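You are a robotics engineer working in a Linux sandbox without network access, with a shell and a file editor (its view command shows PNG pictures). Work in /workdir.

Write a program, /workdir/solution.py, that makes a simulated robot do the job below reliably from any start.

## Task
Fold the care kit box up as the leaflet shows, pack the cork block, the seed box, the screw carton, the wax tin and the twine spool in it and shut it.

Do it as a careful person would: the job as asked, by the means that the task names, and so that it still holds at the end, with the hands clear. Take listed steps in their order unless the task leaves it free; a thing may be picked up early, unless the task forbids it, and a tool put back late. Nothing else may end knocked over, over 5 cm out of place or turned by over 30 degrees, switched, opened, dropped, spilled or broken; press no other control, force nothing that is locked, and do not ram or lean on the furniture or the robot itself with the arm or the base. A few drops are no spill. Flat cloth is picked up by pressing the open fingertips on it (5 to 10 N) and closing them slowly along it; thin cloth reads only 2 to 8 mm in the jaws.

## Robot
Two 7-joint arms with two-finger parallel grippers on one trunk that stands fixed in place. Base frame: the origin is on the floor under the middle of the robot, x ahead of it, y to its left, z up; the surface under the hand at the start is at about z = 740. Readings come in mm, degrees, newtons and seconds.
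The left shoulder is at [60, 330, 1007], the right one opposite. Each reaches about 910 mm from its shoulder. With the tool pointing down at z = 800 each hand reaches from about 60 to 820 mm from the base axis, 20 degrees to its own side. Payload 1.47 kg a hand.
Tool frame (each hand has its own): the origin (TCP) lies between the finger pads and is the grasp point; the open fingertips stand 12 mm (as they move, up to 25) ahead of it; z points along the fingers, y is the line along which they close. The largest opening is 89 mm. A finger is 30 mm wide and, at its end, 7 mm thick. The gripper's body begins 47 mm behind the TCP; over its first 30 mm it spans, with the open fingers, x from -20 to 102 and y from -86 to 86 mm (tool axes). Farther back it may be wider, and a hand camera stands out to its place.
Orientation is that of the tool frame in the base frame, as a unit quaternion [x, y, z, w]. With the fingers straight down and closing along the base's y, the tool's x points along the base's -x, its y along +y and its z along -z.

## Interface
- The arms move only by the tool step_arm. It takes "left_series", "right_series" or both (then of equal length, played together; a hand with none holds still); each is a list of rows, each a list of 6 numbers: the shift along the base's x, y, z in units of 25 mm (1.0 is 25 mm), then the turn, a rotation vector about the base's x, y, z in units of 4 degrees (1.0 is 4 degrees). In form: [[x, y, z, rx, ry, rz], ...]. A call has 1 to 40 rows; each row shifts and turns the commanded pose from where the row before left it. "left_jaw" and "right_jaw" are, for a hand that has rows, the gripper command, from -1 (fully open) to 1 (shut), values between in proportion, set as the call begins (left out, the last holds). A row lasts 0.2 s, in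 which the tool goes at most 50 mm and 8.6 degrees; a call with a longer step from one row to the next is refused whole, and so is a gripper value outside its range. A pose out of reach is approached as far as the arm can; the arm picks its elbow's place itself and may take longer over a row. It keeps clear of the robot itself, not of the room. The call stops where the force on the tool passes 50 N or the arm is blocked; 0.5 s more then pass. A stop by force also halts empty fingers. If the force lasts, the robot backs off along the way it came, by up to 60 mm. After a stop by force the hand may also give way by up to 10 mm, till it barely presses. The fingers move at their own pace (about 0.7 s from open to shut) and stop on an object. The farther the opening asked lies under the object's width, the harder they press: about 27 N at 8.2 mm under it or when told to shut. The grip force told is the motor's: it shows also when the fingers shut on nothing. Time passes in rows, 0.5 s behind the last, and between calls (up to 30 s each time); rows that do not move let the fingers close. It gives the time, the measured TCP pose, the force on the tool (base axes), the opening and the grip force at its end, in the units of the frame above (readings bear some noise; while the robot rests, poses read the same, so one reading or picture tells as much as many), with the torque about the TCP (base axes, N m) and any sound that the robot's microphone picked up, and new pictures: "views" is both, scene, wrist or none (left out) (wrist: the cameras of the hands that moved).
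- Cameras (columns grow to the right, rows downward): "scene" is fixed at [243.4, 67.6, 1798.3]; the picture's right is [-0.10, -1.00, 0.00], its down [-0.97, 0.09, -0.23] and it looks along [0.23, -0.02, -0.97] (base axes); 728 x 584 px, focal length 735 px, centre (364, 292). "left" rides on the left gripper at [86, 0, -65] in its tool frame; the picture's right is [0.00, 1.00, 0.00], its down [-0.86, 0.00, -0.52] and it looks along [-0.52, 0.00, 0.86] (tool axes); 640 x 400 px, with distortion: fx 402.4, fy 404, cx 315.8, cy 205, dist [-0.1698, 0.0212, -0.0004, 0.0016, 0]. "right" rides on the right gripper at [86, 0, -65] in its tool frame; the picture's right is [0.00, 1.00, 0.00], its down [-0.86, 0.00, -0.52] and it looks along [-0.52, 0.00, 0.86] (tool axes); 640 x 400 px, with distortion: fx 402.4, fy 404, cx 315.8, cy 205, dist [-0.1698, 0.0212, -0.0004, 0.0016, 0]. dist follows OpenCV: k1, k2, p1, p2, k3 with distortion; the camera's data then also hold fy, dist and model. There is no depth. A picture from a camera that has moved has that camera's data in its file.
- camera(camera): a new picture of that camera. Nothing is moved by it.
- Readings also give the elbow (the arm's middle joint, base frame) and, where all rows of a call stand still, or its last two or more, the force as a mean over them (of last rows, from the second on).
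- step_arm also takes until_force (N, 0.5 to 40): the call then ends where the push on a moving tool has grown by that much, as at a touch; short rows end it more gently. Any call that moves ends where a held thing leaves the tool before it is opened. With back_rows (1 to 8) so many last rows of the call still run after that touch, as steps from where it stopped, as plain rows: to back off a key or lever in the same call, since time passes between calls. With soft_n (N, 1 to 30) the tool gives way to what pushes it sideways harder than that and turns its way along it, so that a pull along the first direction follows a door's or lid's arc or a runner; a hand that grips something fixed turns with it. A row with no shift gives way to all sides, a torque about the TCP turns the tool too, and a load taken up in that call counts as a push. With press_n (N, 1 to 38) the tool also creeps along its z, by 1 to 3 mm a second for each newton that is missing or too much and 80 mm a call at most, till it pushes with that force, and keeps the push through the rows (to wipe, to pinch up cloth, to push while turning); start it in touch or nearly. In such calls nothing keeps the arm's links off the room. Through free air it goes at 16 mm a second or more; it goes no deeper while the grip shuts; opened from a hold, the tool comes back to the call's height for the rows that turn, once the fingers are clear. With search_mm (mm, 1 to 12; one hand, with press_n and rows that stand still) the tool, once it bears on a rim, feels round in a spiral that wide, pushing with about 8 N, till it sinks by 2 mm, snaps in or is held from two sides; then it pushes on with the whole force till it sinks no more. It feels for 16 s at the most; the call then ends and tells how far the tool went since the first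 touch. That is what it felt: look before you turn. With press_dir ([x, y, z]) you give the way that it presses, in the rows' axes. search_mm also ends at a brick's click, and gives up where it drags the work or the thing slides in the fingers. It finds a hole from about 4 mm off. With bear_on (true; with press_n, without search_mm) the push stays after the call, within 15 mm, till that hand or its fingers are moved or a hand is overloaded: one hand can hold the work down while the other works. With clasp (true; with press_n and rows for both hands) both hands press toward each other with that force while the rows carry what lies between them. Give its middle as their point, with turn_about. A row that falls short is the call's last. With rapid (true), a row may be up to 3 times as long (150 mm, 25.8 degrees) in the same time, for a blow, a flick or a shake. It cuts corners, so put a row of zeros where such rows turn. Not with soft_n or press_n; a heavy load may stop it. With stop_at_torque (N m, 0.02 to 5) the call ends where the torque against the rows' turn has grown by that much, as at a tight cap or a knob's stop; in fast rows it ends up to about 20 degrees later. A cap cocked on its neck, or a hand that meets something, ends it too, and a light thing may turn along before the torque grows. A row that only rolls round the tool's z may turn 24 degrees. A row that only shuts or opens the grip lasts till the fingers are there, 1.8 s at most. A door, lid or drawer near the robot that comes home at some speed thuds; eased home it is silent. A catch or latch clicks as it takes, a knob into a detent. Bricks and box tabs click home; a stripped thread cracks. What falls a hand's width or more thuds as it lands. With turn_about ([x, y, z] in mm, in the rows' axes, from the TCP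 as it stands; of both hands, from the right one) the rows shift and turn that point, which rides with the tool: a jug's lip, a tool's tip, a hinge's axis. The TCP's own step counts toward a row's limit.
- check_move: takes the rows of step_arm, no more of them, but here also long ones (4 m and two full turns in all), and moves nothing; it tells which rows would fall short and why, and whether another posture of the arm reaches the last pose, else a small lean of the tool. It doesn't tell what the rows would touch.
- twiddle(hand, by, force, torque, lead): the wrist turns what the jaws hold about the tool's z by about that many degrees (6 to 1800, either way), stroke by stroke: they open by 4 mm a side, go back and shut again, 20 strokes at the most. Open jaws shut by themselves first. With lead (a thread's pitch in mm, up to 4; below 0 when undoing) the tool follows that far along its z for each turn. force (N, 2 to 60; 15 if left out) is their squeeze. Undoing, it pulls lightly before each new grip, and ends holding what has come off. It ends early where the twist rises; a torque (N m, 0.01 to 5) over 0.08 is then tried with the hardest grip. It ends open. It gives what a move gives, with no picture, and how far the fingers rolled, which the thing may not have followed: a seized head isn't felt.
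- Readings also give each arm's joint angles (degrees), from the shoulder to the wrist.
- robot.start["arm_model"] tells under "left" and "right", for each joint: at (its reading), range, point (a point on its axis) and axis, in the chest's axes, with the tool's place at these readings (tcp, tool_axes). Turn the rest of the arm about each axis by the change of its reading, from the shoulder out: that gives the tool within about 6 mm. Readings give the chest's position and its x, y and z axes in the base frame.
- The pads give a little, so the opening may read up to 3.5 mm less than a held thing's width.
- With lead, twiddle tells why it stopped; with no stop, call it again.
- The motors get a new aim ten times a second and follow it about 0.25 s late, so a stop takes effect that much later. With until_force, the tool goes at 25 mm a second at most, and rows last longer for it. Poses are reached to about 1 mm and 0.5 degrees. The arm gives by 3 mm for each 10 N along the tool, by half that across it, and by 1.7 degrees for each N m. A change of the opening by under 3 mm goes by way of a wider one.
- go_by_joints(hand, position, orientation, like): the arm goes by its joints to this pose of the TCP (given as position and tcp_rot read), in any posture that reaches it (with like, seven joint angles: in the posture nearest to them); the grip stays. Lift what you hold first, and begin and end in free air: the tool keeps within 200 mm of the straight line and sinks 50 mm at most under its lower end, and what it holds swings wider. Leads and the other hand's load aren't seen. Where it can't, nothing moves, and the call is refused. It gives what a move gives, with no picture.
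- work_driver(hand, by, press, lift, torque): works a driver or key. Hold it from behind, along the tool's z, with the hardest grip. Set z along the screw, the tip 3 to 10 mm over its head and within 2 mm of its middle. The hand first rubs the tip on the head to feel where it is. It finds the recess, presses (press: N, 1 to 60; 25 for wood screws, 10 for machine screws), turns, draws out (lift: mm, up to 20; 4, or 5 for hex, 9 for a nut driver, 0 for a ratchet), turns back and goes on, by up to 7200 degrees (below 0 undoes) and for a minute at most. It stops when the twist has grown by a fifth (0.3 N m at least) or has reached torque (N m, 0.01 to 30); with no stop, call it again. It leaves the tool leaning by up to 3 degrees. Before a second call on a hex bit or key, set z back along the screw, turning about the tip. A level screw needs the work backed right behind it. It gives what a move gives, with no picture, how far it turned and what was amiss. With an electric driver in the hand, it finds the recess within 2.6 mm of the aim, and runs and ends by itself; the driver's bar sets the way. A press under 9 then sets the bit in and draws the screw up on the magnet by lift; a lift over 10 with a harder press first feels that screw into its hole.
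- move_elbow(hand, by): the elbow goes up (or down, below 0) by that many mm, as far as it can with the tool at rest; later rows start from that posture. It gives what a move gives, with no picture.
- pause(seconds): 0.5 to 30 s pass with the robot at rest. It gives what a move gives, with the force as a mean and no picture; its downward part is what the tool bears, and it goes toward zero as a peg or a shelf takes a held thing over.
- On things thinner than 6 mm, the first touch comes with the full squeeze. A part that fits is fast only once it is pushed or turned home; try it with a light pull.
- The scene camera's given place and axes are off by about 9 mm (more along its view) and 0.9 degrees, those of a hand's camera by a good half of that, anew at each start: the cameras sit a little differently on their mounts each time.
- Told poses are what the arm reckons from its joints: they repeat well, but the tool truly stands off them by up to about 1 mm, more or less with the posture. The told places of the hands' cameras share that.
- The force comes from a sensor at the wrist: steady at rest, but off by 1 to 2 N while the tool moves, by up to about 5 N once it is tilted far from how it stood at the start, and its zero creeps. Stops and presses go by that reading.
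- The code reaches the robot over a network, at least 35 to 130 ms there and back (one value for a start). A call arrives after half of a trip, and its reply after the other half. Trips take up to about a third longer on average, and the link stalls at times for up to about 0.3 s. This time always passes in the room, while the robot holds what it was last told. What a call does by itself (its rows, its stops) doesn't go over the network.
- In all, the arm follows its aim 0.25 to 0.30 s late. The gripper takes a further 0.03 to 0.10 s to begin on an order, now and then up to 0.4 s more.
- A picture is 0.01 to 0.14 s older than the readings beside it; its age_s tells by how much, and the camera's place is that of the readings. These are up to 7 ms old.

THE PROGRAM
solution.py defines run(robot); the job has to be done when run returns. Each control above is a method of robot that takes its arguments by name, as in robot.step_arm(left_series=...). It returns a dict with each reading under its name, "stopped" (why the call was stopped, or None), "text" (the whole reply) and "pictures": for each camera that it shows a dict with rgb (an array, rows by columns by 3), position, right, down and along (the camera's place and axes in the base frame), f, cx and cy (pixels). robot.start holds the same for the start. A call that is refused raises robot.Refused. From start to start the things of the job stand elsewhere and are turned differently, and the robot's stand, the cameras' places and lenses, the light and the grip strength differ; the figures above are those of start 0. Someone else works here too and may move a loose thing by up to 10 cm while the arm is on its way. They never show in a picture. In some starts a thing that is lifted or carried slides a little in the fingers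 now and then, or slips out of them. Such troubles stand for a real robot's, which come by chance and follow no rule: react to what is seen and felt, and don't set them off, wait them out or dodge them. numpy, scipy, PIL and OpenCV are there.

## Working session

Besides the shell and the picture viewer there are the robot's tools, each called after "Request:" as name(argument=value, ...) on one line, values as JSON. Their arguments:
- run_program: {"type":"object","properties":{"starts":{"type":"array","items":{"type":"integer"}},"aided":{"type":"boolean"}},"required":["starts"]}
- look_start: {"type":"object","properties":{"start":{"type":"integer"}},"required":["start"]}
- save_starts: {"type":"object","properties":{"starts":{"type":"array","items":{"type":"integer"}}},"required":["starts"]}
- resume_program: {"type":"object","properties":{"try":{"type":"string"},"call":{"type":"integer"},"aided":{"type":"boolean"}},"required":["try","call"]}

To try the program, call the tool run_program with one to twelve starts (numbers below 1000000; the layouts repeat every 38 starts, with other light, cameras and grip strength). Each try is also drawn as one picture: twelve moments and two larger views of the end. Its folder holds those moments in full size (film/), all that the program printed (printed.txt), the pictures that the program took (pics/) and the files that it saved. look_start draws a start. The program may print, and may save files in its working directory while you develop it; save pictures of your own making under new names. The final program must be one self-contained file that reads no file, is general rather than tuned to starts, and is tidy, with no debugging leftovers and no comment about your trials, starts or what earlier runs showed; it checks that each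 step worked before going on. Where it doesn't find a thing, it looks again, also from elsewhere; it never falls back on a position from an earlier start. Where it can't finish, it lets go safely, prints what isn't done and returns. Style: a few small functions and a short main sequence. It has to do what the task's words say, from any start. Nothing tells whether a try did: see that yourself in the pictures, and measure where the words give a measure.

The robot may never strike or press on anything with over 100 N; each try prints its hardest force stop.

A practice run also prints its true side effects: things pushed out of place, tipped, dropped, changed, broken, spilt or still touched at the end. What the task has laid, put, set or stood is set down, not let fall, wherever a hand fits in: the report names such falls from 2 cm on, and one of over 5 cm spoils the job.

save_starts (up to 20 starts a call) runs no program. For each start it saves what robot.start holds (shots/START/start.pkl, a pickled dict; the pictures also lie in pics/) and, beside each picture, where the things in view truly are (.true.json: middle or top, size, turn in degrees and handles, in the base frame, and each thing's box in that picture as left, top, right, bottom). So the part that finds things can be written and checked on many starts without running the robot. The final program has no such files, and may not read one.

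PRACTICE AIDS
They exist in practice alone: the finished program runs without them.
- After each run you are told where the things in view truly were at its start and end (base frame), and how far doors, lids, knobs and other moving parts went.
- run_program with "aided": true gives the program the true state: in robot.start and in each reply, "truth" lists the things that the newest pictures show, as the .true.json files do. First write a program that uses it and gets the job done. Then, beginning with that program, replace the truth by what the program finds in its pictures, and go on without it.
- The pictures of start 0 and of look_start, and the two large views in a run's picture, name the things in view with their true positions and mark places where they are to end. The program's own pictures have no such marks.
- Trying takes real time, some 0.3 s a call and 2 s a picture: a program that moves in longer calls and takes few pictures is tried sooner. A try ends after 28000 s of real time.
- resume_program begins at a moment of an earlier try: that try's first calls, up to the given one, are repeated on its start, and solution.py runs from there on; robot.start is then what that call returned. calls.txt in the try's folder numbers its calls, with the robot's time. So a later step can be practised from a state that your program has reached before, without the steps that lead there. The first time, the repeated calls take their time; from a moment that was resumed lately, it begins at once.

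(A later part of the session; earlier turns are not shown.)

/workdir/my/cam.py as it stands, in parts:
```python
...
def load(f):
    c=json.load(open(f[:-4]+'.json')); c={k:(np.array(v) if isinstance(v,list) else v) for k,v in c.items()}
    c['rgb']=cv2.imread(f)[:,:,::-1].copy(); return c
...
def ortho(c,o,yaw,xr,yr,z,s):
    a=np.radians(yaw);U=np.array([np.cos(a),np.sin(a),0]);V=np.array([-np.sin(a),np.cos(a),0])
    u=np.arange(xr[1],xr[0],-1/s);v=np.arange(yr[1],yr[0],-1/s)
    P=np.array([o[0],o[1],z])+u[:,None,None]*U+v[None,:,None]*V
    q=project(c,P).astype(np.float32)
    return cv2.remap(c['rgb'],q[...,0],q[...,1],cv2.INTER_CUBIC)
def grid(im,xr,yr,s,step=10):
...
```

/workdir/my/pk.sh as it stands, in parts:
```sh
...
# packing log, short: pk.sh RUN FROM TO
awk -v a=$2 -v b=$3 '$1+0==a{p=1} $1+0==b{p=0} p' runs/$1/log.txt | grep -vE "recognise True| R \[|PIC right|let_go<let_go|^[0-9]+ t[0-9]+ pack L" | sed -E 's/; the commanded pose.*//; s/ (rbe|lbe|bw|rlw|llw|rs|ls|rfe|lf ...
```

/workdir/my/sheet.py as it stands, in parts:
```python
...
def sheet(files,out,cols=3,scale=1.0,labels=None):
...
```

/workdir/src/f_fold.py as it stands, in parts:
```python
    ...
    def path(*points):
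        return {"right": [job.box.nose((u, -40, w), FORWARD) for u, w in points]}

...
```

```bash
cd /workdir; for d in runs/06[1-7]_* runs/073_*; do f=$d/log.txt; [ -f $f ] || continue; a=$(sed -n '/==== step 6/,/==== step 7/p' $f | grep -E "pry_up<crease|t[0-9]+ crease_front_wall" | sed -n '3,5p' | sed -E 's/.* R //; s/ g0.0//' | tr -s ' ' | tr '\n' ' '); b=$(sed -n '/==== step 6/,/==== step 8/p' $f | grep -A12 "locate<crease_front_wall PIC" | grep -oE " (fw|wt|iw)=-?[0-9]+" | sort -u | tr -d '\n'); [ -n "$a" ] && echo "${d#runs/} $a $b"; done | sed 's/_start/ /' | cut -c1-170
```

```text
061 13 [-184.1 -24.6 -6.7] F[-0.1 0. 0.1] [-164.4 -26.6 36.4] F[-7. -2.8 1.3] [-87.5 -22.7 34.6] F[-2.6 -0. 1.8]   fw=7
061 20 [-184. -25.5 -0.5] F[ 0.3 -0.3 0. ] [-167.2 -27.8 42.8] F[-5.5 -3.1 0.2] [-88.2 -22.4 34.7] F[-0.6 0.8 2.2]   fw=3 iw=2 wt=68
061 21 [-183.5 -25.9 -7.4] F[-0.1 0.1 -0.2] [-166.1 -27.3 35.7] F[-5.5 -2.7 0.1] [-87.6 -23.4 36.3] F[-0.6 0.5 2.3]   fw=3
061 22 [-183.8 -25.3 -6.5] F[ 0. -0.3 -0.2] [-165.2 -27.1 36.8] F[-4.7 -3. -0.5] [-88.4 -23.1 35.1] F[-2.7 -0.3 1.1]   fw=6
061 25 [-183.3 -25.2 -6.9] F[ 0.4 -0.1 -0.3] [-166.9 -25.9 36.6] F[-5.1 -2.6 0.2] [-88. -23.8 34.5] F[-0.3 0.1 2.1]   fw=3
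061 26 [-184.5 -24.2 -7.5] F[0.2 0. 0. ] [-166. -26. 35.1] F[-6.1 -3.5 0.4] [-86.5 -22.9 35.9] F[-0.9 -0.8 2.3]   fw=3
061 27 [-183.6 -25.4 -7.2] F[-1. -0.7 -0.5] [-165.8 -27.4 35.9] F[-5.7 -2.9 -0.3] [-88.6 -22.9 35.1] F[-2.9 0. 1.2]   fw=6
061 7 [-183.4 -25.1 -1.7] F[ 0.1 -0.3 0.3] [-166.4 -26.8 41.5] F[-7. -2.5 1.4] [-87. -23.7 35.3] F[-0.9 0. 2.2]   fw=2
062 1 [-183.3 -24.4 -7. ] F[-0.4 0. -0.1] [-165.5 -26. 36.4] F[-5.8 -2.7 0. ] [-89.1 -23.9 34.3] F[-3.1 0.5 1.5]   fw=6 iw=1 wt=68
062 10 [-183.8 -25.4 -6.5] F[ 0.1 -0. -0.1] [-165.9 -27.3 37.2] F[-5.5 -2. 0.3] [-88.3 -22.7 34.5] F[-2.1 0.5 1.8]   fw=7
062 14 [-183.3 -24.6 -0.5] F[ 0.2 0.4 -0.2] [-164.3 -26.1 42.8] F[-5.6 -1.5 0.9] [-88.6 -23.4 34.7] F[-2.8 0.5 2.1]   fw=6
062 2 [-183.8 -24. -6.9] F[-0.1 -0.1 0. ] [-166.4 -26.4 36.3] F[-4.7 -1.9 0.1] [-87.7 -22.4 35.7] F[-0.9 1. 2.5]   fw=3 iw=1 wt=68
062 3 [-183.3 -25.1 -6.3] F[ 0.1 -0.2 0.1] [-165.1 -26.2 36.6] F[-6.1 -0.6 1.4] [-87.9 -23.8 34.8] F[-2.3 -0.5 1.9]   fw=6
062 5 [-184.2 -25. -1.5] F[-0.5 0.3 0.2] [-165.9 -26.7 41.6] F[-4.4 -2.5 -0.4] [-88.3 -23.8 35.2] F[-2.5 0.2 1.4]   fw=3 iw=4 wt=67
062 6 [-184.4 -24.7 -1. ] F[0.4 0.2 0.3] [-166.4 -26.1 42.2] F[-6.7 -2.3 1.6] [-86.6 -23.1 35.8] F[-0.4 0.5 2.7]   fw=3
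062 9 [-183.7 -25.6 -7. ] F[-0.1 0.1 0. ] [-165.7 -27.6 36. ] F[-6.6 -2.8 0.5] [-87.6 -23.2 35.9] F[-2.7 0.7 1.3]   fw=8 iw=1 wt=67
064 11 [-183. -24.4 -6.8] F[-0.1 0.2 0. ] [-164.7 -26.2 36.7] F[-4.7 -1.7 -0.9] [-88.6 -23.4 34.5] F[-2.6 0. 1.2]   fw=6
064 12 [-183.9 -26.1 -0.9] F[-0.3 0.3 0.2] [-167.3 -26.4 42.9] F[-6.3 -2.4 1.2] [-87.1 -23.2 34.9] F[-0.7 1. 2.5]   fw=3
064 15 [-184.7 -25.5 -6.9] F[-0.3 -0. 0. ] [-166.4 -27. 36.5] F[-6. -1.7 -0.3] [-88.2 -23. 35.1] F[-2.5 -0. 1.2]   fw=6
064 16 [-183.8 -25.3 -7.1] F[0.5 0. 0. ] [-165.2 -26.7 36.5] F[-5.1 -2.3 0.4] [-87. -23.3 34.8] F[-2. 0.4 1.3]   fw=7
064 18 [-184.2 -25.6 -0.9] F[-0.4 -0.1 -0.1] [-166.6 -25.8 42.3] F[-6.3 -3.1 0.7] [-87.6 -24.9 36. ] F[-0.8 0.5 2.4]   fw=3
064 19 [-184.3 -25.9 -7.4] F[ 0. 0.4 -0.1] [-165.6 -26.5 35.6] F[-7.4 -2.9 1.4] [-87.3 -24.4 34.9] F[-2.2 0.2 1.5]   fw=3
064 4 [-183.9 -25.5 -6.8] F[0.4 0.1 0.4] [-165.8 -28.1 35.7] F[-6.4 -2.3 1.2] [-87.1 -22.5 36. ] F[-0.6 0.3 2.5]   fw=3
064 8 [-184.6 -25.5 -6.6] F[-0.2 0.1 0.5] [-167. -27. 36.4] F[-6.4 -3.5 0.6] [-87.2 -23.1 35.9] F[-1. 1.1 2.9]   fw=2 iw=1 wt=68
065 0 [-183.2 -24.7 -6.5] F[0. 0.2 0.3] [-164.2 -26.7 36.5] F[-5.5 -1.5 0.3] [-88.2 -22.6 34.8] F[-2.6 0.4 1.8]   fw=7 iw=1 wt=68
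065 17 [-183.2 -24.6 -0.1] F[-0.2 0.2 -0.3] !! stopped in row 6 (right hand): the force on the tool changed by as much as was asked; the commanded pose now lies on the ro
065 23 [-183. -24.7 -7.1] F[-0.2 -0. 0.1] [-166.4 -26.3 36.1] F[-6. -2.7 0.1] [-88.6 -22.7 35.1] F[-3.1 -1. 1.1]   fw=6
065 24 [-183.8 -25.6 -7.2] F[0.2 0.2 0. ] [-166.9 -26.1 36.1] F[-6.7 -1.8 0.9] [-85.9 -24.2 35.8] F[-0.8 0.3 2.4]   fw=1
065 41 [-184. -25.2 -6.7] F[ 0.3 -0. 0.6] [-164.8 -26.7 36.9] F[-5.1 -1.7 0.6] [-87.6 -23. 35.6] F[-2.1 -0.1 1.6]   fw=3 iw=1 wt=68
065 45 [-183.5 -25. -0.3] F[-0.2 -0.4 0.4] [-164.9 -26.3 43.6] F[-6.2 -3.3 0.8] [-88. -24.3 34.2] F[-2.9 -0.5 1.9]   fw=6
065 49 [-183.3 -24.8 -6.9] F[0.2 0.2 0.4] [-165.4 -27.2 36.1] F[-4.5 -2.1 0. ] [-88.7 -22.7 35.1] F[-2.3 1.1 1.8]   fw=7
065 54 [-183.4 -24.3 -7.3] F[ 0. -0.5 0.4] [-165.7 -26.6 36.5] F[-4.6 -1.8 0.9] [-89.1 -22.3 34.6] F[-2.5 -0.3 2.2]   fw=6
067 1 [-184. -25.3 -7.7] F[-0.4 0.2 0.2] [-165.6 -27.3 36. ] F[-6.7 -3.4 0.7] [-88.1 -23.2 34.7] F[-3.3 0. 1.6]   fw=6 iw=1 wt=68
067 13 [-183.5 -25.1 -6.5] F[-0.1 -0.2 0. ] [-164.8 -27. 36.4] F[-6. -3.3 0.5] [-87.6 -22.9 35.2] F[-2.9 -0.1 1.6]   fw=6
067 20 [-183.8 -24.5 -1.2] F[ 0.4 0.2 -0.2] [-167.1 -26.9 42.2] F[-5.4 -2.2 1.2] [-87.1 -23.2 35.7] F[-0.3 -0.3 2.4]   fw=3 iw=4 wt=67
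067 26 [-184.2 -24.8 -7.2] F[-0. -0.1 -0.2] [-165.7 -26.5 35.7] F[-6.1 -3.4 0.8] [-86.6 -23.5 36.3] F[-0.5 0.9 2.1]   fw=3
067 27 [-183.6 -25.3 -6.8] F[-0.2 -0.2 -0.6] [-165.7 -26.5 36.5] F[-5.5 -2.9 -0.5] [-89.1 -22.9 35.1] F[-2.9 0. 1.3]   fw=6
067 43 [-183.8 -25.5 -1.6] F[-0.2 0.3 0.2] [-166.2 -27.3 42.2] F[-5.5 -2.2 0.2] [-87.5 -22.5 35.2] F[-1.2 0.5 2.1]   fw=3 iw=4 wt=67
067 55 [-184.1 -23.6 0.1] F[0.3 0.3 0. ] !! stopped in row 6 (right hand): the force on the tool changed by as much as was asked; the commanded pose now lies on the row's
067 92 [-183.5 -25.1 -6.6] F[-0.1 -0.3 0.4] [-164.4 -26.5 36.1] F[-6.4 -3.6 1.3] [-88.3 -23.2 35.7] F[-2.5 0.1 2.2]   fw=6
073 125 [-182.7 -25.4 -7. ] F[-0.1 -0. 0.3] [-165.8 -26.9 36.3] F[-6.1 -2.2 0.9] [-88.2 -23. 34.7] F[-3.7 0.5 0.8]   fw=44 wt=10
073 133 [-183.6 -25.1 -6.9] F[0.2 0.2 0. ] [-167. -25.9 36.5] F[-6.6 -2.3 0.5] [-86.7 -23.6 35.5] F[-0.6 -0.3 2.4]   fw=3
073 167 [-183.6 -25.9 -7.2] F[-0. 0.5 0. ] [-165.4 -27.3 36.7] F[-5.5 -1.3 0.3] [-88.7 -23.2 34.6] F[-2.4 0.7 1.7]   fw=8
073 173 [-183.6 -25.5 -7.5] F[0.1 0. 0.3] [-164.7 -26.4 35.8] F[-5.8 -2.7 0.5] [-88.2 -24.1 35.1] F[-2.2 0.7 1.5]   fw=6
073 231 [-183.7 -24.9 -6.4] F[-0.1 0.1 0. ] [-166.8 -25.7 37.3] F[-5.6 -2.3 0.5] [-88. -24.4 34.7] F[-1. 0.4 2.1]   fw=4
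073 79 [-184.2 -25.5 -6.5] F[-0.1 0.1 0.1] [-165.2 -26.7 36.7] F[-5.5 -2.4 0. ] [-87.8 -24.2 35.1] F[-2.7 0. 1.5]   fw=6
073 90 [-182.9 -25.5 -1.5] F[-0.1 -0.1 -0.2] [-166. -27. 42.3] F[-4.8 -2.1 -0.3] [-88.7 -23.3 35.1] F[-2.4 0.2 1.2]   fw=3
073 92 [-182.7 -24.7 -7.2] F[ 0. -0.3 0.7] [-164.9 -27.1 36.3] F[-4.7 -2.9 0.7] [-88.1 -22.8 35. ] F[-2.4 -0.2 2.1]   fw=6
```

```bash
cd /workdir; for d in runs/06[1-7]_* runs/073_*; do f=$d/log.txt; [ -f $f ] || continue; a=$(sed -n '/==== step 11/,/==== step 12/p' $f | grep -E "PIC" | head -1 | grep -oE " (rbe|lbe)=-?[0-9]+" | sort | tr -d '\n'); b=$(sed -n '/==== step 11/,/==== step 12/p' $f | grep -E "push_back_wall_up" | sed -n 2p | sed -E 's/.* R //; s/ g0.0//' | tr -s ' '); c=$(sed -n '/==== step 11/,/==== step 12/p' $f | grep -E "PIC" | tail -1 | grep -oE " (rbe|lbe|bw|l)=-?[0-9]+" | sort | tr -d '\n');  e=$(sed -n '/==== step 11/,/==== step 12/p' $f | grep -E "lift_lid" | sed -n 6p | sed -E 's/.* R //' | tr -s ' '); [ -n "$a$b" ] && echo "${d#runs/} $a | $e | $b | $c"; done | sed 's/_start/ /' | cut -c1-170; grep -E "PIC|====|TROUBLE" runs/073_start133/log.txt | sed -n '/step 2/,/step 11/p' | sed -E 's/ [a-z_<]* PIC//' | cut -c1-130
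```

```text
061 13  lbe=86 rbe=84 | [174. -50.3 160.2] F[ 0.8 0.3 -0.7] g2.8 | [ 44.7 -41.5 134.3] F[1.6 0.5 0.1] |  l=9 rbe=85
061 20  lbe=84 rbe=83 | [173.1 -49.4 159.1] F[ 2.1 -1.9 0.5] g3.1 | [ 45.2 -38.8 135.1] F[ 2.4 -0.7 0.3] |  l=8 lbe=84 rbe=84
061 21  lbe=84 rbe=86 | [172.4 -50.3 159.6] F[1.1 0.5 0.1] g3.2 | [ 45.1 -40.2 134.2] F[ 2.1 -0.3 -0.1] |  l=8 rbe=86
061 22  lbe=84 rbe=83 | [173.1 -50.2 159.4] F[ 1.4 2.6 -0.7] g3.2 | [ 45.4 -40.6 135.1] F[ 1.7 0.3 -0.6] |  l=8 rbe=84
061 25  lbe=84 rbe=83 | [172. -49.9 158.7] F[ 1.8 -0.8 0.3] g2.7 | [ 45.4 -38.9 135.1] F[ 2.1 -0.6 -0.3] |  l=8 rbe=84
061 26  lbe=84 rbe=82 | [173.5 -50.3 160.6] F[ 1.4 -0.9 -0.7] g3.3 | [ 46.2 -40.7 136. ] F[ 1.9 -0.9 0. ] |  l=8 lbe=84 rbe=84
061 27  lbe=83 rbe=84 | [174.4 -50. 158.8] F[ 0.3 1.8 -0.8] g3.2 | [ 44.8 -39.9 134. ] F[ 1. -0.1 -0.2] |  l=8 rbe=84
061 7  lbe=84 rbe=83 | [174. -50.2 159.9] F[1.3 1.6 0. ] g3.2 | [ 45.5 -39.5 135.6] F[2. 0.2 0.2] |  lbe=84 rbe=84
062 1  lbe=84 rbe=84 | [173.3 -50.1 159.7] F[1.1 2. 0.4] g3.1 | [ 45.8 -40.9 135. ] F[ 1.6 -0.1 0.2] |  bw=40 l=8 lbe=84 rbe=84
062 10  lbe=84 rbe=83 | [172.8 -49.7 159. ] F[1.6 0.1 0.7] g3.2 | [ 45.1 -41.4 134.7] F[1.9 0.5 0.5] |  l=8 rbe=84
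062 14  lbe=85 rbe=84 | [174.1 -49.7 159.8] F[ 1.1 1.2 -0.4] g3.2 | [ 45.7 -39. 135.3] F[ 1.7 -0.3 0.1] |  lbe=85 rbe=84
062 2  lbe=84 rbe=84 | [173.2 -49.9 159.2] F[ 1.6 -0.7 0.9] g3.2 | [ 44.8 -39.8 134.4] F[ 1.6 0.5 -0.2] |  l=8 lbe=84 rbe=84
062 3  lbe=84 rbe=84 | [173.9 -50.1 159.9] F[1.5 2.8 0.5] g3.1 | [ 45.8 -40.4 135.8] F[1.9 0.2 0.3] |  lbe=85 rbe=84
062 5  lbe=84 rbe=84 | [172.2 -50.4 158.8] F[2.1 0.5 0.5] g3.0 | [ 45.5 -40.5 133.8] F[1.7 1.1 0.2] |  l=8 lbe=84 rbe=84
062 6  lbe=83 rbe=84 | [171.2 -50.3 158.9] F[3.1 1.1 1.9] g3.3 | [ 44.7 -40.1 135.6] F[2.7 0.3 0.6] |  l=8 rbe=85
062 9  lbe=84 rbe=84 | [173.2 -49.6 160.4] F[ 2.1 1.9 -2.1] g3.1 | [ 46.1 -39.9 135.3] F[ 1.9 -0.1 -0.5] |  l=8 lbe=85 rbe=84
064 11  lbe=84 rbe=83 | [173.6 -49.9 159.1] F[ 1.2 0.2 -0.5] g2.7 | [ 45.5 -40.1 134.2] F[ 2.2 -0.7 -0.6] |  lbe=84 rbe=84
064 12  lbe=83 rbe=82 | [173.5 -50.6 159.6] F[0.4 2.6 0.1] g3.3 | [ 45.1 -40.9 135.1] F[1.7 1.2 0.4] |  l=8 rbe=84
064 15  lbe=82 rbe=84 | [174. -49.2 160.1] F[ 0.2 1.9 -0.6] g3.2 | [ 45.2 -40.4 134.2] F[ 1.6 -0.3 0.1] |  l=8 lbe=84 rbe=84
064 16  lbe=84 rbe=82 | [175.1 -49.8 160. ] F[ 0.8 2. -1.2] g3.1 j3=-69 | [ 44.7 -39.8 134. ] F[ 1.8 -0.3 0.1] |  l=8 rbe=84
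064 18  lbe=84 rbe=85 | [173.6 -49.7 159.4] F[-0.1 1. -0.7] g3.2 | [ 44.9 -40.5 134.1] F[ 1.6 0.1 -0.5] |  l=9 lbe=84 rbe=85
064 19  lbe=83 rbe=84 | [174.7 -49.6 160.3] F[ 0.5 0.7 -0.1] g2.7 | [ 45.6 -39.9 135.5] F[1.6 0. 0.3] |  l=8 rbe=84
064 4  lbe=84 rbe=83 | [171.7 -50.7 159. ] F[1.8 0.4 1. ] g3.2 | [ 46. -41.2 135. ] F[ 2.3 -0.2 0.5] |  l=8 rbe=84
064 8  lbe=85 rbe=82 | [173.3 -51. 158.4] F[1.1 0.5 0. ] g2.9 | [ 45.9 -40.9 135.9] F[ 1.6 -0.5 0. ] |  bw=40 l=8 lbe=85 rbe=84
065 0  lbe=85 rbe=84 | [174.9 -49.5 160.1] F[1. 1.1 0. ] g3.2 | [ 45.6 -39.7 135.3] F[1.6 0.6 0.2] |  l=8 lbe=85 rbe=84
065 17  lbe=84 rbe=82 | [171.4 -49.5 159.7] F[1.5 1.4 0.4] g3.1 | [ 45.6 -39.7 134.9] F[1.5 0.4 0.3] |  lbe=84 rbe=84
065 23  lbe=84 rbe=84 | [171.3 -49.3 159.9] F[ 1.9 0.4 -0.7] g3.2 | [ 45.2 -40.1 134.7] F[ 2.2 0.1 -1. ] |  l=8 rbe=84
065 24  lbe=84 rbe=84 | [174.4 -50. 160. ] F[ 2.1 1. -1.3] g3.1 | [ 45.9 -39.8 134.7] F[ 2. 0.3 -0.2] |  l=8 rbe=84
065 41  lbe=83 rbe=83 | [173.2 -50.5 159.5] F[1.2 2.6 0.1] g2.8 | [ 45.6 -39.3 135.1] F[2.3 0.4 0.3] |  bw=40 l=8 lbe=84 rbe=84
065 45  lbe=83 rbe=85 | [173.2 -50.7 159.3] F[1.6 0.3 0.7] g3.2 | [ 45.6 -39.7 135.2] F[ 1.4 -0.3 0.3] |  l=8 rbe=85
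065 49  lbe=83 rbe=83 | [173.9 -49.1 159.5] F[1.6 0. 0.1] g3.2 | [ 45. -40.3 134.4] F[1.8 0.3 0.5] |  l=8 rbe=84
065 54  lbe=82 rbe=85 | [174. -50.3 159.4] F[ 1.3 0.6 -0.4] g3.1 | [ 44.9 -40.5 134.8] F[ 1.9 -0.3 0.7] |  lbe=84 rbe=86
067 1  lbe=84 rbe=84 | [173.6 -49.5 159.2] F[1. 0.7 0.2] g3.1 | [ 44.8 -39.9 134.7] F[1.6 0.4 0.1] |  l=8 lbe=84 rbe=84
067 13  lbe=85 rbe=84 | [173.9 -49.6 160.6] F[ 0.7 1.2 -0.7] g2.8 | [ 46. -39.5 135.6] F[1.4 0. 0.2] |  l=8 rbe=84
067 20  lbe=83 rbe=83 | [172.1 -50. 158.9] F[ 1.7 -1.2 0.1] g3.1 | [ 45.9 -39.6 135.1] F[ 1.9 -0.5 0.7] |  l=8 lbe=84 rbe=84
067 26  lbe=84 rbe=82 | [173.5 -51. 159. ] F[ 1.9 -0.4 -0.5] g2.9 | [ 46. -39.9 135.3] F[ 1.9 -1.2 0.1] |  l=8 lbe=84 rbe=84
067 27  lbe=83 rbe=84 | [175. -50.4 159.4] F[ 0.3 1.9 -1.5] g3.2 | [ 44.8 -39. 135.3] F[ 1.4 -0.1 -0.3] |  l=8 rbe=85
067 43  lbe=82 rbe=84 | [171.6 -50.8 158.6] F[ 0.9 1.7 -1.3] g3.2 | [ 44.8 -39.4 134.4] F[1.6 0.1 0.4] |  l=8 lbe=84 rbe=84
067 55  lbe=84 rbe=83 | [173.5 -49.8 158.8] F[ 2.4 1.3 -0.2] g3.1 | [ 45.6 -41.2 134.9] F[ 3.2 0.2 -0.1] |  l=9 rbe=84
067 92  lbe=84 rbe=84 | [174. -51.4 159.6] F[0.5 1.1 0.5] g3.2 | [ 45.7 -39.4 135.3] F[1.6 0.1 0.9] |  l=8 rbe=84
073 133  lbe=86 rbe=80 | [174.2 -49. 160.7] F[ 0.3 -1.6 -1.3] g3.3 | [ 44.7 -39.5 135.4] F[ 1.1 -0.4 0. ] |  l=31 lbe=86 rbe=81
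073 167  lbe=82 rbe=83 | [174.4 -50. 159.8] F[ 0.9 0.5 -1.5] g2.7 | [ 45.4 -40. 135.5] F[ 1.5 0.7 -0.4] |  l=8 lbe=84 rbe=84
073 173  lbe=83 rbe=82 | [174.9 -49.7 160.4] F[ 1.1 2.2 -0.4] g3.3 | [ 46.4 -40.4 135.3] F[1.9 0.4 0.1] |  l=8 rbe=84
073 231  lbe=83 rbe=82 | [174.4 -51.1 159.6] F[-1.1 2.1 0.5] g3.1 | [ 45.5 -39.1 134.8] F[ 1.9 -0.7 0.7] |  lbe=84 rbe=84
073 79  lbe=84 rbe=84 | [173.6 -50.1 160.4] F[ 1.2 0.6 -0.2] g3.2 | [ 45.9 -39.2 134.4] F[ 1.7 -0.3 -0.2] |  l=8 rbe=84
073 90  lbe=85 rbe=82 | [174. -50.7 159.7] F[ 0.9 1.2 -0.2] g3.2 | [ 44.9 -40.6 134.6] F[ 1.5 0.4 -0.3] |  l=8 rbe=84
073 92  lbe=84 rbe=83 | [175.2 -49.8 159.6] F[-0.1 1.5 -0.3] g3.2 | [ 45.3 -39.2 134.8] F[ 2.1 -0.4 0.9] |  l=8 rbe=84
==== step 2 folding the right side after call 58 t 78.5 10:47:46
61 right box 473.0 -221.0 1.0 
65 right box 474.0 -222.0 1.0 
74 right box 475.0 -223.0 1.0 rs=84 rbe=-11
==== step 3 folding the left side after call 74 t 112.4 10:48:52
78 left box 474.0 -222.0 1.0 rs=84 rbe=-11 rfe=-11
82 left box 474.0 -221.0 1.0 rs=84 rfe=-11 rbe=-11
91 left box 477.0 -221.0 1.0 rs=84 rfe=-11 rbe=-11 ls=82 lfe=-1
==== step 4 folding the left ears after call 91 t 145.4 10:49:59
95 left box 476.0 -221.0 1.0 rs=84 rbe=-11 rfe=-11 ls=82 lfe=-1 lbe=-1
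99 left box 477.0 -221.0 1.0 rs=84 rfe=-11 rbe=-11 ls=82 lfe=-1
107 left box 479.0 -220.0 1.0 rs=84 rfe=-11 rbe=-11 ls=78 lfe=82
==== step 5 folding the right ears after call 107 t 179.8 10:51:00
111 right box 478.0 -221.0 1.0 ls=78 lfe=82 lbe=86 rs=84 rbe=-11 rfe=-11
115 right box 478.0 -221.0 1.0 ls=78 lfe=82 lbe=86 rs=84 rbe=-11
123 right box 479.0 -222.0 1.0 ls=78 lfe=82 lbe=86 rs=82 rfe=83
==== step 6 creasing the front wall after call 123 t 213.9 10:52:02
127 right box 479.0 -221.0 1.0 lbe=86 ls=78 lfe=82 rs=82 rbe=81 rfe=83
131 right box 478.0 -221.0 1.0 lbe=86 ls=78 lfe=82 rs=82 rbe=81
139 right box 480.0 -222.0 2.0 lbe=86 ls=78 lfe=82 rs=82 rbe=81 fw=3
==== step 7 locking the front wall after call 139 t 244.6 10:52:56
143 right box 479.0 -221.0 2.0 lbe=86 ls=78 lfe=82 rbe=81 rs=82 fw=3
147 right box 479.0 -221.0 2.0 lbe=86 ls=78 lfe=82 rbe=81 fw=3 rs=82
157 left box 482.0 -222.0 3.0 rfe=99 fw=87 iw=2 wt=70 rs=82 rbe=81 lfe=104 lbe=86
TROUBLE Trouble("the right hand doesn't hold the box down") bear_on<move<roll_inner_wall<lock_front_wall
169 right box 503.0 -221.0 5.0 lbe=86 ls=82 lfe=82 iw=31 fw=51 wt=69 rs=84 rbe=81
TROUBLE Trouble('the box has been moved') confirm<pin<raise_front_wall<lock_front_wall
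181 right box 474.0 -222.0 1.0 lbe=86 rs=84 rbe=81 rfe=82 ls=82
184 right box 474.0 -222.0 1.0 lbe=86 ls=82 lfe=82 iw=31 rbe=81 rs=84 fw=51 wt=68
188 right box 473.0 -222.0 1.0 lbe=86 ls=82 lfe=82 iw=31 fw=51 rbe=81 wt=68
198 left box 474.0 -223.0 1.0 rfe=94 iw=30 fw=87 rs=82 wt=58 rbe=81 lfe=99 lbe=86
212 right box 473.0 -223.0 2.0 rbe=81 rs=88 ls=88 lfe=90 lbe=86 rfe=90 wt=81
==== step 8 folding the right wing after call 212 t 362.9 10:57:00
221 right box 406.0 -196.0 0.0 rs=89 rbe=81 ls=89 lfe=90 wt=82 lbe=86 iw=97 fw=89
224 right box 406.0 -196.0 0.0 lbe=86 rbe=81 ls=89 rs=89
228 right box 406.0 -196.0 0.0 lbe=86 rbe=81 ls=89 rs=89
237 right box 407.0 -196.0 0.0 lbe=86 rlw=89 rbe=81 ls=89 rs=89
==== step 9 folding the flap after call 237 t 412.5 10:58:29
241 right box 406.0 -196.0 0.0 lbe=86 rlw=89 rbe=81 ls=89 rs=89
245 right box 407.0 -196.0 0.0 lbe=86 rlw=89 rbe=81 ls=89 rs=89
247 right box 407.0 -196.0 0.0 lbe=86 rlw=89 rbe=81 ls=89 rs=89 iw=97
256 right box 407.0 -196.0 0.0 lf=49 lbe=86 rlw=89 rbe=80 ls=89 rs=89
258 right box 407.0 -196.0 0.0 lf=49 lbe=86 rlw=89 rbe=80 ls=89 rs=89 iw=97
==== step 10 folding the left wing after call 258 t 451.0 10:59:48
262 left box 406.0 -196.0 0.0 rlw=89 lf=49 rbe=80 lbe=86 rs=89 ls=89
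266 left box 406.0 -196.0 0.0 rlw=89 lf=49 rbe=80 lbe=86 rs=89 ls=89
275 left box 407.0 -195.0 -1.0 rlw=89 lf=49 rbe=80 llw=86 lbe=86 rs=89 ls=89
==== step 11 raising the back wall after call 275 t 487.1 11:01:02
```

```bash
cd /workdir; sed -n '/==== step 7/,/==== step 8/p' runs/073_start133/log.txt | cut -c1-210 | head -34; for d in runs/06[1-7]_* runs/073_*; do f=$d/log.txt; sed -n '1,/==== step 12/p' $f | grep TROUBLE | sed "s|^|${d#runs/} |" | sed -E 's/\(the readings.*one.\)//' | cut -c1-190; done | grep -v 073_start125
```

```text
==== step 7 locking the front wall after call 139 t 244.6 10:52:56
140 t246 ease_off<pin<raise_front_wall L [44.8 73.9  1.7] F[-0.4  1.4  2.8] g0.0
141 t248 pin<raise_front_wall<lock_front_wall L [48.5 72.6 64. ] F[ 0.1 -0.  -0.1] g0.0 R [  60.  -130.2  145.8] F[ 0.1 -0.2  0.6] g0.0
142 t249 locate<confirm<pin R [  60.  -130.1  146. ] F[ 0.2 -0.1 -0.2] g0.0
143 look<locate<confirm PIC right box 479.0 -221.0 2.0 lbe=86 ls=78 lfe=82 rbe=81 rs=82 fw=3
   recognise True err [-0.8  0.4  1. ] agree 0.94 was off [-0.3  1.3  0.9]
144 t250 pin<raise_front_wall<lock_front_wall L [47.7 71.7  8.8] F[0.1 0.3 0.3] g0.0
145 t253 press<bear_on<bear_on L [45.3 73.5  1.3] F[ 3.5  0.3 35.7] g0.0
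146 t254 locate<confirm<pin R [  59.8 -129.8  146.7] F[0.4 0.1 0.1] g0.0
147 look<locate<confirm PIC right box 479.0 -221.0 2.0 lbe=86 ls=78 lfe=82 rbe=81 fw=3 rs=82
   recognise True err [-0.9  0.5  1. ] agree 0.92 was off [-0.8  0.4  1. ]
148 t256 raise_front_wall<lock_front_wall R [-102.   -53.8    1.6] F[ 0.2 -0.1 -0.3] g88.8
149 t258 raise_front_wall<lock_front_wall R [-91.7 -54.6  -1.7] F[-1.  -1.1  2.2] g63.9
   shows True 5/5
150 t262 press<raise_front_wall<lock_front_wall R [-68.9 -56.5  24.7] F[-7.1 -3.2  1.5] g65.1
151 t263 raise_front_wall<lock_front_wall R [-56.9 -53.5  31.4] F[-4.4 -1.9  1.6] g65.1
152 t265 raise_front_wall<lock_front_wall R [-44.9 -53.    4.3] F[-4.   0.1  1. ] g64.8
153 t267 raise_front_wall<lock_front_wall R [-44.8 -53.4  -2. ] F[-3.   0.3  0.8] g64.5
154 t269 press<bear_on<bear_on R [-39.8 -53.3  -6.7] F[ 1.7 -1.  20.1] g68.1
155 t270 ease_off<locate<roll_inner_wall L [44.8 74.   1.8] F[ 1.5 -0.1  2.5] g0.0
156 t272 locate<roll_inner_wall<lock_front_wall L [ 58.9 130.5 143. ] F[ 0.3 -0.2 -0.5] g0.0
157 look<locate<roll_inner_wall PIC left box 482.0 -222.0 3.0 rfe=99 fw=87 iw=2 wt=70 rs=82 rbe=81 lfe=104 lbe=86
   recognise True err [-0.3  1.2  1.4] agree 0.61 was off [-3.8  1.6 -0. ]
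158 t274 roll_inner_wall<lock_front_wall L [-65.8  99.6 101. ] F[ 0.2 -0.  -0.2] g50.4
159 t276 roll_inner_wall<lock_front_wall L [-67.8  77.2  73. ] F[-0.1  0.2  0. ] g50.4
160 t281 roll_inner_wall<lock_front_wall L [-69.1  76.9   2. ] F[2.  0.1 3.3] g51.3
161 t282 roll_inner_wall<lock_front_wall L [-67.   76.9   5.2] F[-0.7  0.4  2.5] g25.2 R [-52.2 -52.6 -21.3] F[1.6 0.2 6.6] g66.9 !! stopped in row 3 (right hand): the held thing left the tool; the commanded po
162 t284 press<bear_on<roll_inner_wall R [-53.8 -52.5 -25.7] F[ 0.   0.1 20.9] g68.1
TROUBLE Trouble("the right hand doesn't hold the box down") bear_on<move<roll_inner_wall<lock_front_wall
163 t287 let_go<let_go L [-66.1  77.2 194.8] F[ 0.1 -0.   0. ] g25.5
164 t288 ease_off<let_go<let_go R [-52.3 -52.6 -18.8] F[-2.3 -0.6  8.3] g66.3 !! stopped in row 3 (right hand): the held thing left the tool; the commanded pose is now the measured one
165 t290 let_go<let_go R [-51.1 -53.2   2.3] F[ 1.  -0.9  1.4] g78.3 !! stopped in row 3 (right hand): the held thing left the tool; the commanded pose is now the measured one
166 t292 let_go<let_go R [-53.6 -53.1 194.4] F[ 0.3 -0.1 -0.5] g63.9
167 t295 pin<raise_front_wall<lock_front_wall L [47.8 72.3 65.6] F[ 0.1 -0.  -0.1] g0.0 R [  60.8 -130.4  145.6] F[ 0.1 -0.4 -0.2] g0.0
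067_start13 TROUBLE Trouble("the right hand doesn't hold the box down") bear_on<move<roll_inner_wall<lock_front_wall
067_start13 TROUBLE Trouble('the box has been moved') confirm<pin<raise_front_wall<lock_front_wall
067_start55 TROUBLE Trouble('stopped in row 5 (right hand): the force on the tool passed its limit at 50 N  move<go<fold_panel<fold_flap
073_start133 TROUBLE Trouble("the right hand doesn't hold the box down") bear_on<move<roll_inner_wall<lock_front_wall
073_start133 TROUBLE Trouble('the box has been moved') confirm<pin<raise_front_wall<lock_front_wall
```

View /workdir/runs/073_start133/film.png

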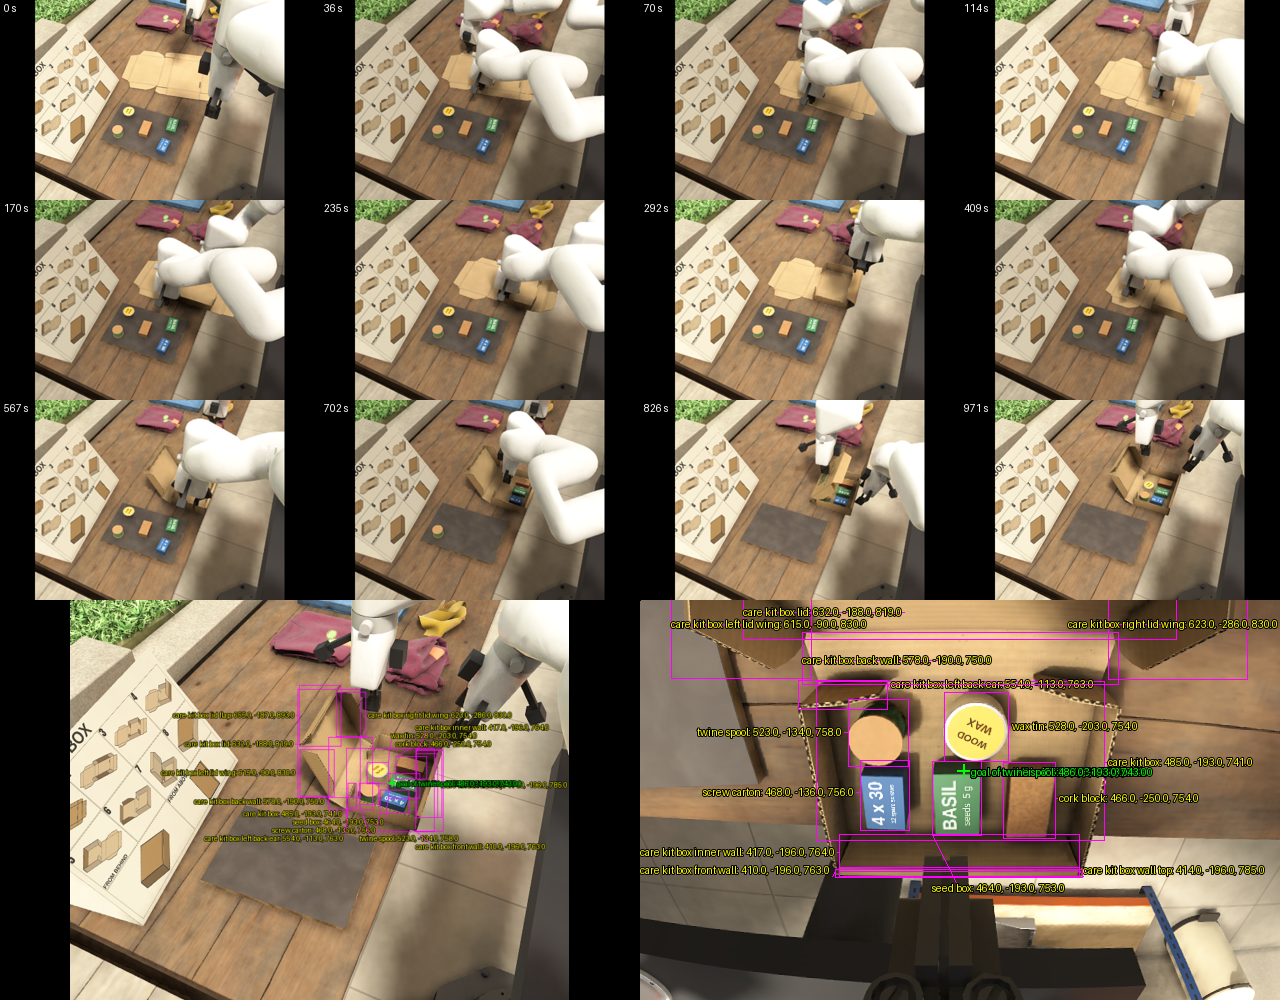

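```bash
cd /workdir; ls runs/073_start133/film | head -20; ls runs/073_start133/pics | head -40 | tr '\n' ' '; python3 - <<'E'
import pickle,glob
for d in sorted(glob.glob('/workdir/runs/073_*')+glob.glob('/workdir/runs/067_*')+glob.glob('/workdir/runs/06[1245]_*')):
    try: s=pickle.load(open(d+'/state7.pkl','rb'))
    except Exception as e: continue
    n=int(d.split('start')[1]); print(n%38,n,s['ground']['edge'],'%.0f'%s['box'][0],end=' | ')
E
cat my/sheet.py | head -30; cat my/cam.py | head -60
```

```text
00_0s.png
01_36s.png
02_70s.png
03_114s.png
04_170s.png
05_235s.png
06_292s.png
07_409s.png
08_567s.png
09_702s.png
10_826s.png
11_971s.png
000_left.json 000_left.png 000_right.json 000_right.png 000_scene.json 000_scene.png 004_right.json 004_right.png 007_right.json 007_right.png 009_right.json 009_right.png 012_right.json 012_right.png 015_left.json 015_left.png 018_left.json 018_left.png 020_left.json 020_left.png 024_left.json 024_left.png 028_left.json 028_left.png 043_right.json 043_right.png 054_right.json 054_right.png 065_right.json 065_right.png 069_left.json 069_left.png 071_right.json 071_right.png 075_right.json 075_right.png 080_right.json 080_right.png 091_right.json 091_right.png 13 13 412.0 480 | 20 20 316.0 477 | 21 21 364.0 472 | 22 22 368.0 472 | 25 25 368.0 478 | 26 26 364.0 472 | 27 27 416.0 482 | 7 7 320.0 471 | 1 1 364.0 474 | 10 10 368.0 473 | 14 14 320.0 476 | 2 2 364.0 471 | 3 3 368.0 477 | 5 5 316.0 467 | 6 6 320.0 471 | 9 9 416.0 480 | 11 11 368.0 474 | 12 12 316.0 468 | 15 15 416.0 486 | 16 16 364.0 466 | 18 18 320.0 465 | 19 19 412.0 480 | 4 4 364.0 472 | 8 8 416.0 479 | 0 0 364.0 471 | 17 17 268.0 469 | 23 23 368.0 471 | 24 24 412.0 476 | 3 41 364.0 478 | 7 45 316.0 477 | 11 49 364.0 473 | 16 54 364.0 468 | 1 1 364.0 474 | 13 13 412.0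 479 | 20 20 316.0 475 | 26 26 364.0 472 | 27 27 416.0 482 | 5 43 320.0 465 | 17 55 268.0 466 | 16 92 364.0 468 | 11 125 368.0 474 | 19 133 416.0 479 | 15 167 408.0 483 | 21 173 364.0 473 | 3 231 360.0 471 | 3 79 364.0 476 | 14 90 320.0 476 | 16 92 364.0 467 | import sys,cv2,numpy as np
def sheet(files,out,cols=3,scale=1.0,labels=None):
    ims=[cv2.imread(f) if isinstance(f,str) else f for f in files]
    ims=[cv2.resize(i,None,fx=scale,fy=scale,interpolation=cv2.INTER_AREA if scale<1 else cv2.INTER_CUBIC) for i in ims]
    h=max(i.shape[0] for i in ims);w=max(i.shape[1] for i in ims)
    rows=(len(ims)+cols-1)//cols
    S=np.zeros((rows*h,cols*w,3),np.uint8)
    for k,i in enumerate(ims):
        S[k//cols*h:k//cols*h+i.shape[0],k%cols*w:k%cols*w+i.shape[1]]=i
        l=labels[k] if labels else (files[k][-28:] if isinstance(files[k],str) else str(k))
        cv2.putText(S,l,(k%cols*w+4,k//cols*h+14),0,0.45,(0,255,255),1)
    cv2.imwrite(out,S)
if __name__=='__main__':
    sheet(sys.argv[4:],sys.argv[1],int(sys.argv[2]),float(sys.argv[3]))
import json,cv2,numpy as np
def load(f):
    c=json.load(open(f[:-4]+'.json')); c={k:(np.array(v) if isinstance(v,list) else v) for k,v in c.items()}
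    c['rgb']=cv2.imread(f)[:,:,::-1].copy(); return c
def project(c,P):
    d=np.asarray(P,float)-c['position']
    z=d@c['along'];x=d@c['right']/z;y=d@c['down']/z
    if 'dist' in c:
        k1,k2,p1,p2,k3=c['dist'];r=np.minimum(x*x+y*y,1.6);s=1+k1*r+k2*r*r+k3*r**3
        x,y=x*s+2*p1*x*y+p2*(r+2*x*x),y*s+p1*(r+2*y*y)+2*p2*x*y
    return np.stack([c['cx']+c['f']*x,c['cy']+c.get('fy',c['f'])*y],-1)
def ortho(c,o,yaw,xr,yr,z,s):
    a=np.radians(yaw);U=np.array([np.cos(a),np.sin(a),0]);V=np.array([-np.sin(a),np.cos(a),0])
    u=np.arange(xr[1],xr[0],-1/s);v=np.arange(yr[1],yr[0],-1/s)
    P=np.array([o[0],o[1],z])+u[:,None,None]*U+v[None,:,None]*V
    q=project(c,P).astype(np.float32)
    return cv2.remap(c['rgb'],q[...,0],q[...,1],cv2.INTER_CUBIC)
def grid(im,xr,yr,s,step=10):
    im=im.copy();g=im.copy()
    for u in range(int(np.ceil(xr[0]/step))*step,int(xr[1]),step):
        y=int(round((xr[1]-u)*s));cv2.line(g,(0,y),(im.shape[1],y),(0,0,255) if u%50 else (255,0,0),1)
        if u%20==0: cv2.putText(im,str(u),(0,y+4),0,.4,(255,255,255),1);cv2.putText(g,str(u),(0,y+4),0,.4,(255,255,255),1)
    for v in range(int(np.ceil(yr[0]/step))*step,int(yr[1]),step):
        x=int(round((yr[1]-v)*s));cv2.line(g,(x,0),(x,im.shape[0]),(0,0,255) if v%50 else (255,0,0),1)
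        if v%20==0: cv2.putText(im,str(v),(x-10,12),0,.4,(255,255,255),1);cv2.putText(g,str(v),(x-10,12),0,.4,(255,255,255),1)
    return cv2.addWeighted(im,.75,g,.25,0)
```

```bash
cd /workdir; python3 - <<'E'
import sys; sys.path.insert(0,'my')
from cam import *; from sheet import sheet
import glob
ims=[]
for n in ('004','018'):
    f=glob.glob(f'runs/073_start133/pics/{n}_*.png')[0]; c=load(f)
    im=ortho(c,(0,0),0,(330,600),(-450,50),740,1.2)[:,:,::-1].copy(); ims.append(grid(im,(330,600),(-450,50),1.2,50))
a=cv2.imread('runs/073_start133/film/06_292s.png'); print(a.shape); ims.append(cv2.resize(a[100:420,300:700],None,fx=1.4,fy=1.4))
fs=sorted(glob.glob('runs/073_start133/pics/*_left.png')); print(fs)
ims.append(cv2.imread(fs[-1]))
sheet(ims,'my/a.png',2)
E
```

```text
(400, 640, 3)
['runs/073_start133/pics/000_left.png', 'runs/073_start133/pics/015_left.png', 'runs/073_start133/pics/018_left.png', 'runs/073_start133/pics/020_left.png', 'runs/073_start133/pics/024_left.png', 'runs/073_start133/pics/028_left.png', 'runs/073_start133/pics/069_left.png', 'runs/073_start133/pics/096_left.png', 'runs/073_start133/pics/101_left.png', 'runs/073_start133/pics/112_left.png', 'runs/073_start133/pics/117_left.png', 'runs/073_start133/pics/121_left.png', 'runs/073_start133/pics/132_left.png', 'runs/073_start133/pics/189_left.png', 'runs/073_start133/pics/234_left.png', 'runs/073_start133/pics/304_left.png', 'runs/073_start133/pics/308_left.png', 'runs/073_start133/pics/318_left.png', 'runs/073_start133/pics/362_left.png', 'runs/073_start133/pics/365_left.png', 'runs/073_start133/pics/378_left.png', 'runs/073_start133/pics/386_left.png', 'runs/073_start133/pics/399_left.png', 'runs/073_start133/pics/407_left.png', 'runs/073_start133/pics/420_left.png', 'runs/073_start133/pics/428_left.png',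 'runs/073_start133/pics/441_left.png', 'runs/073_start133/pics/448_left.png', 'runs/073_start133/pics/461_left.png']
```

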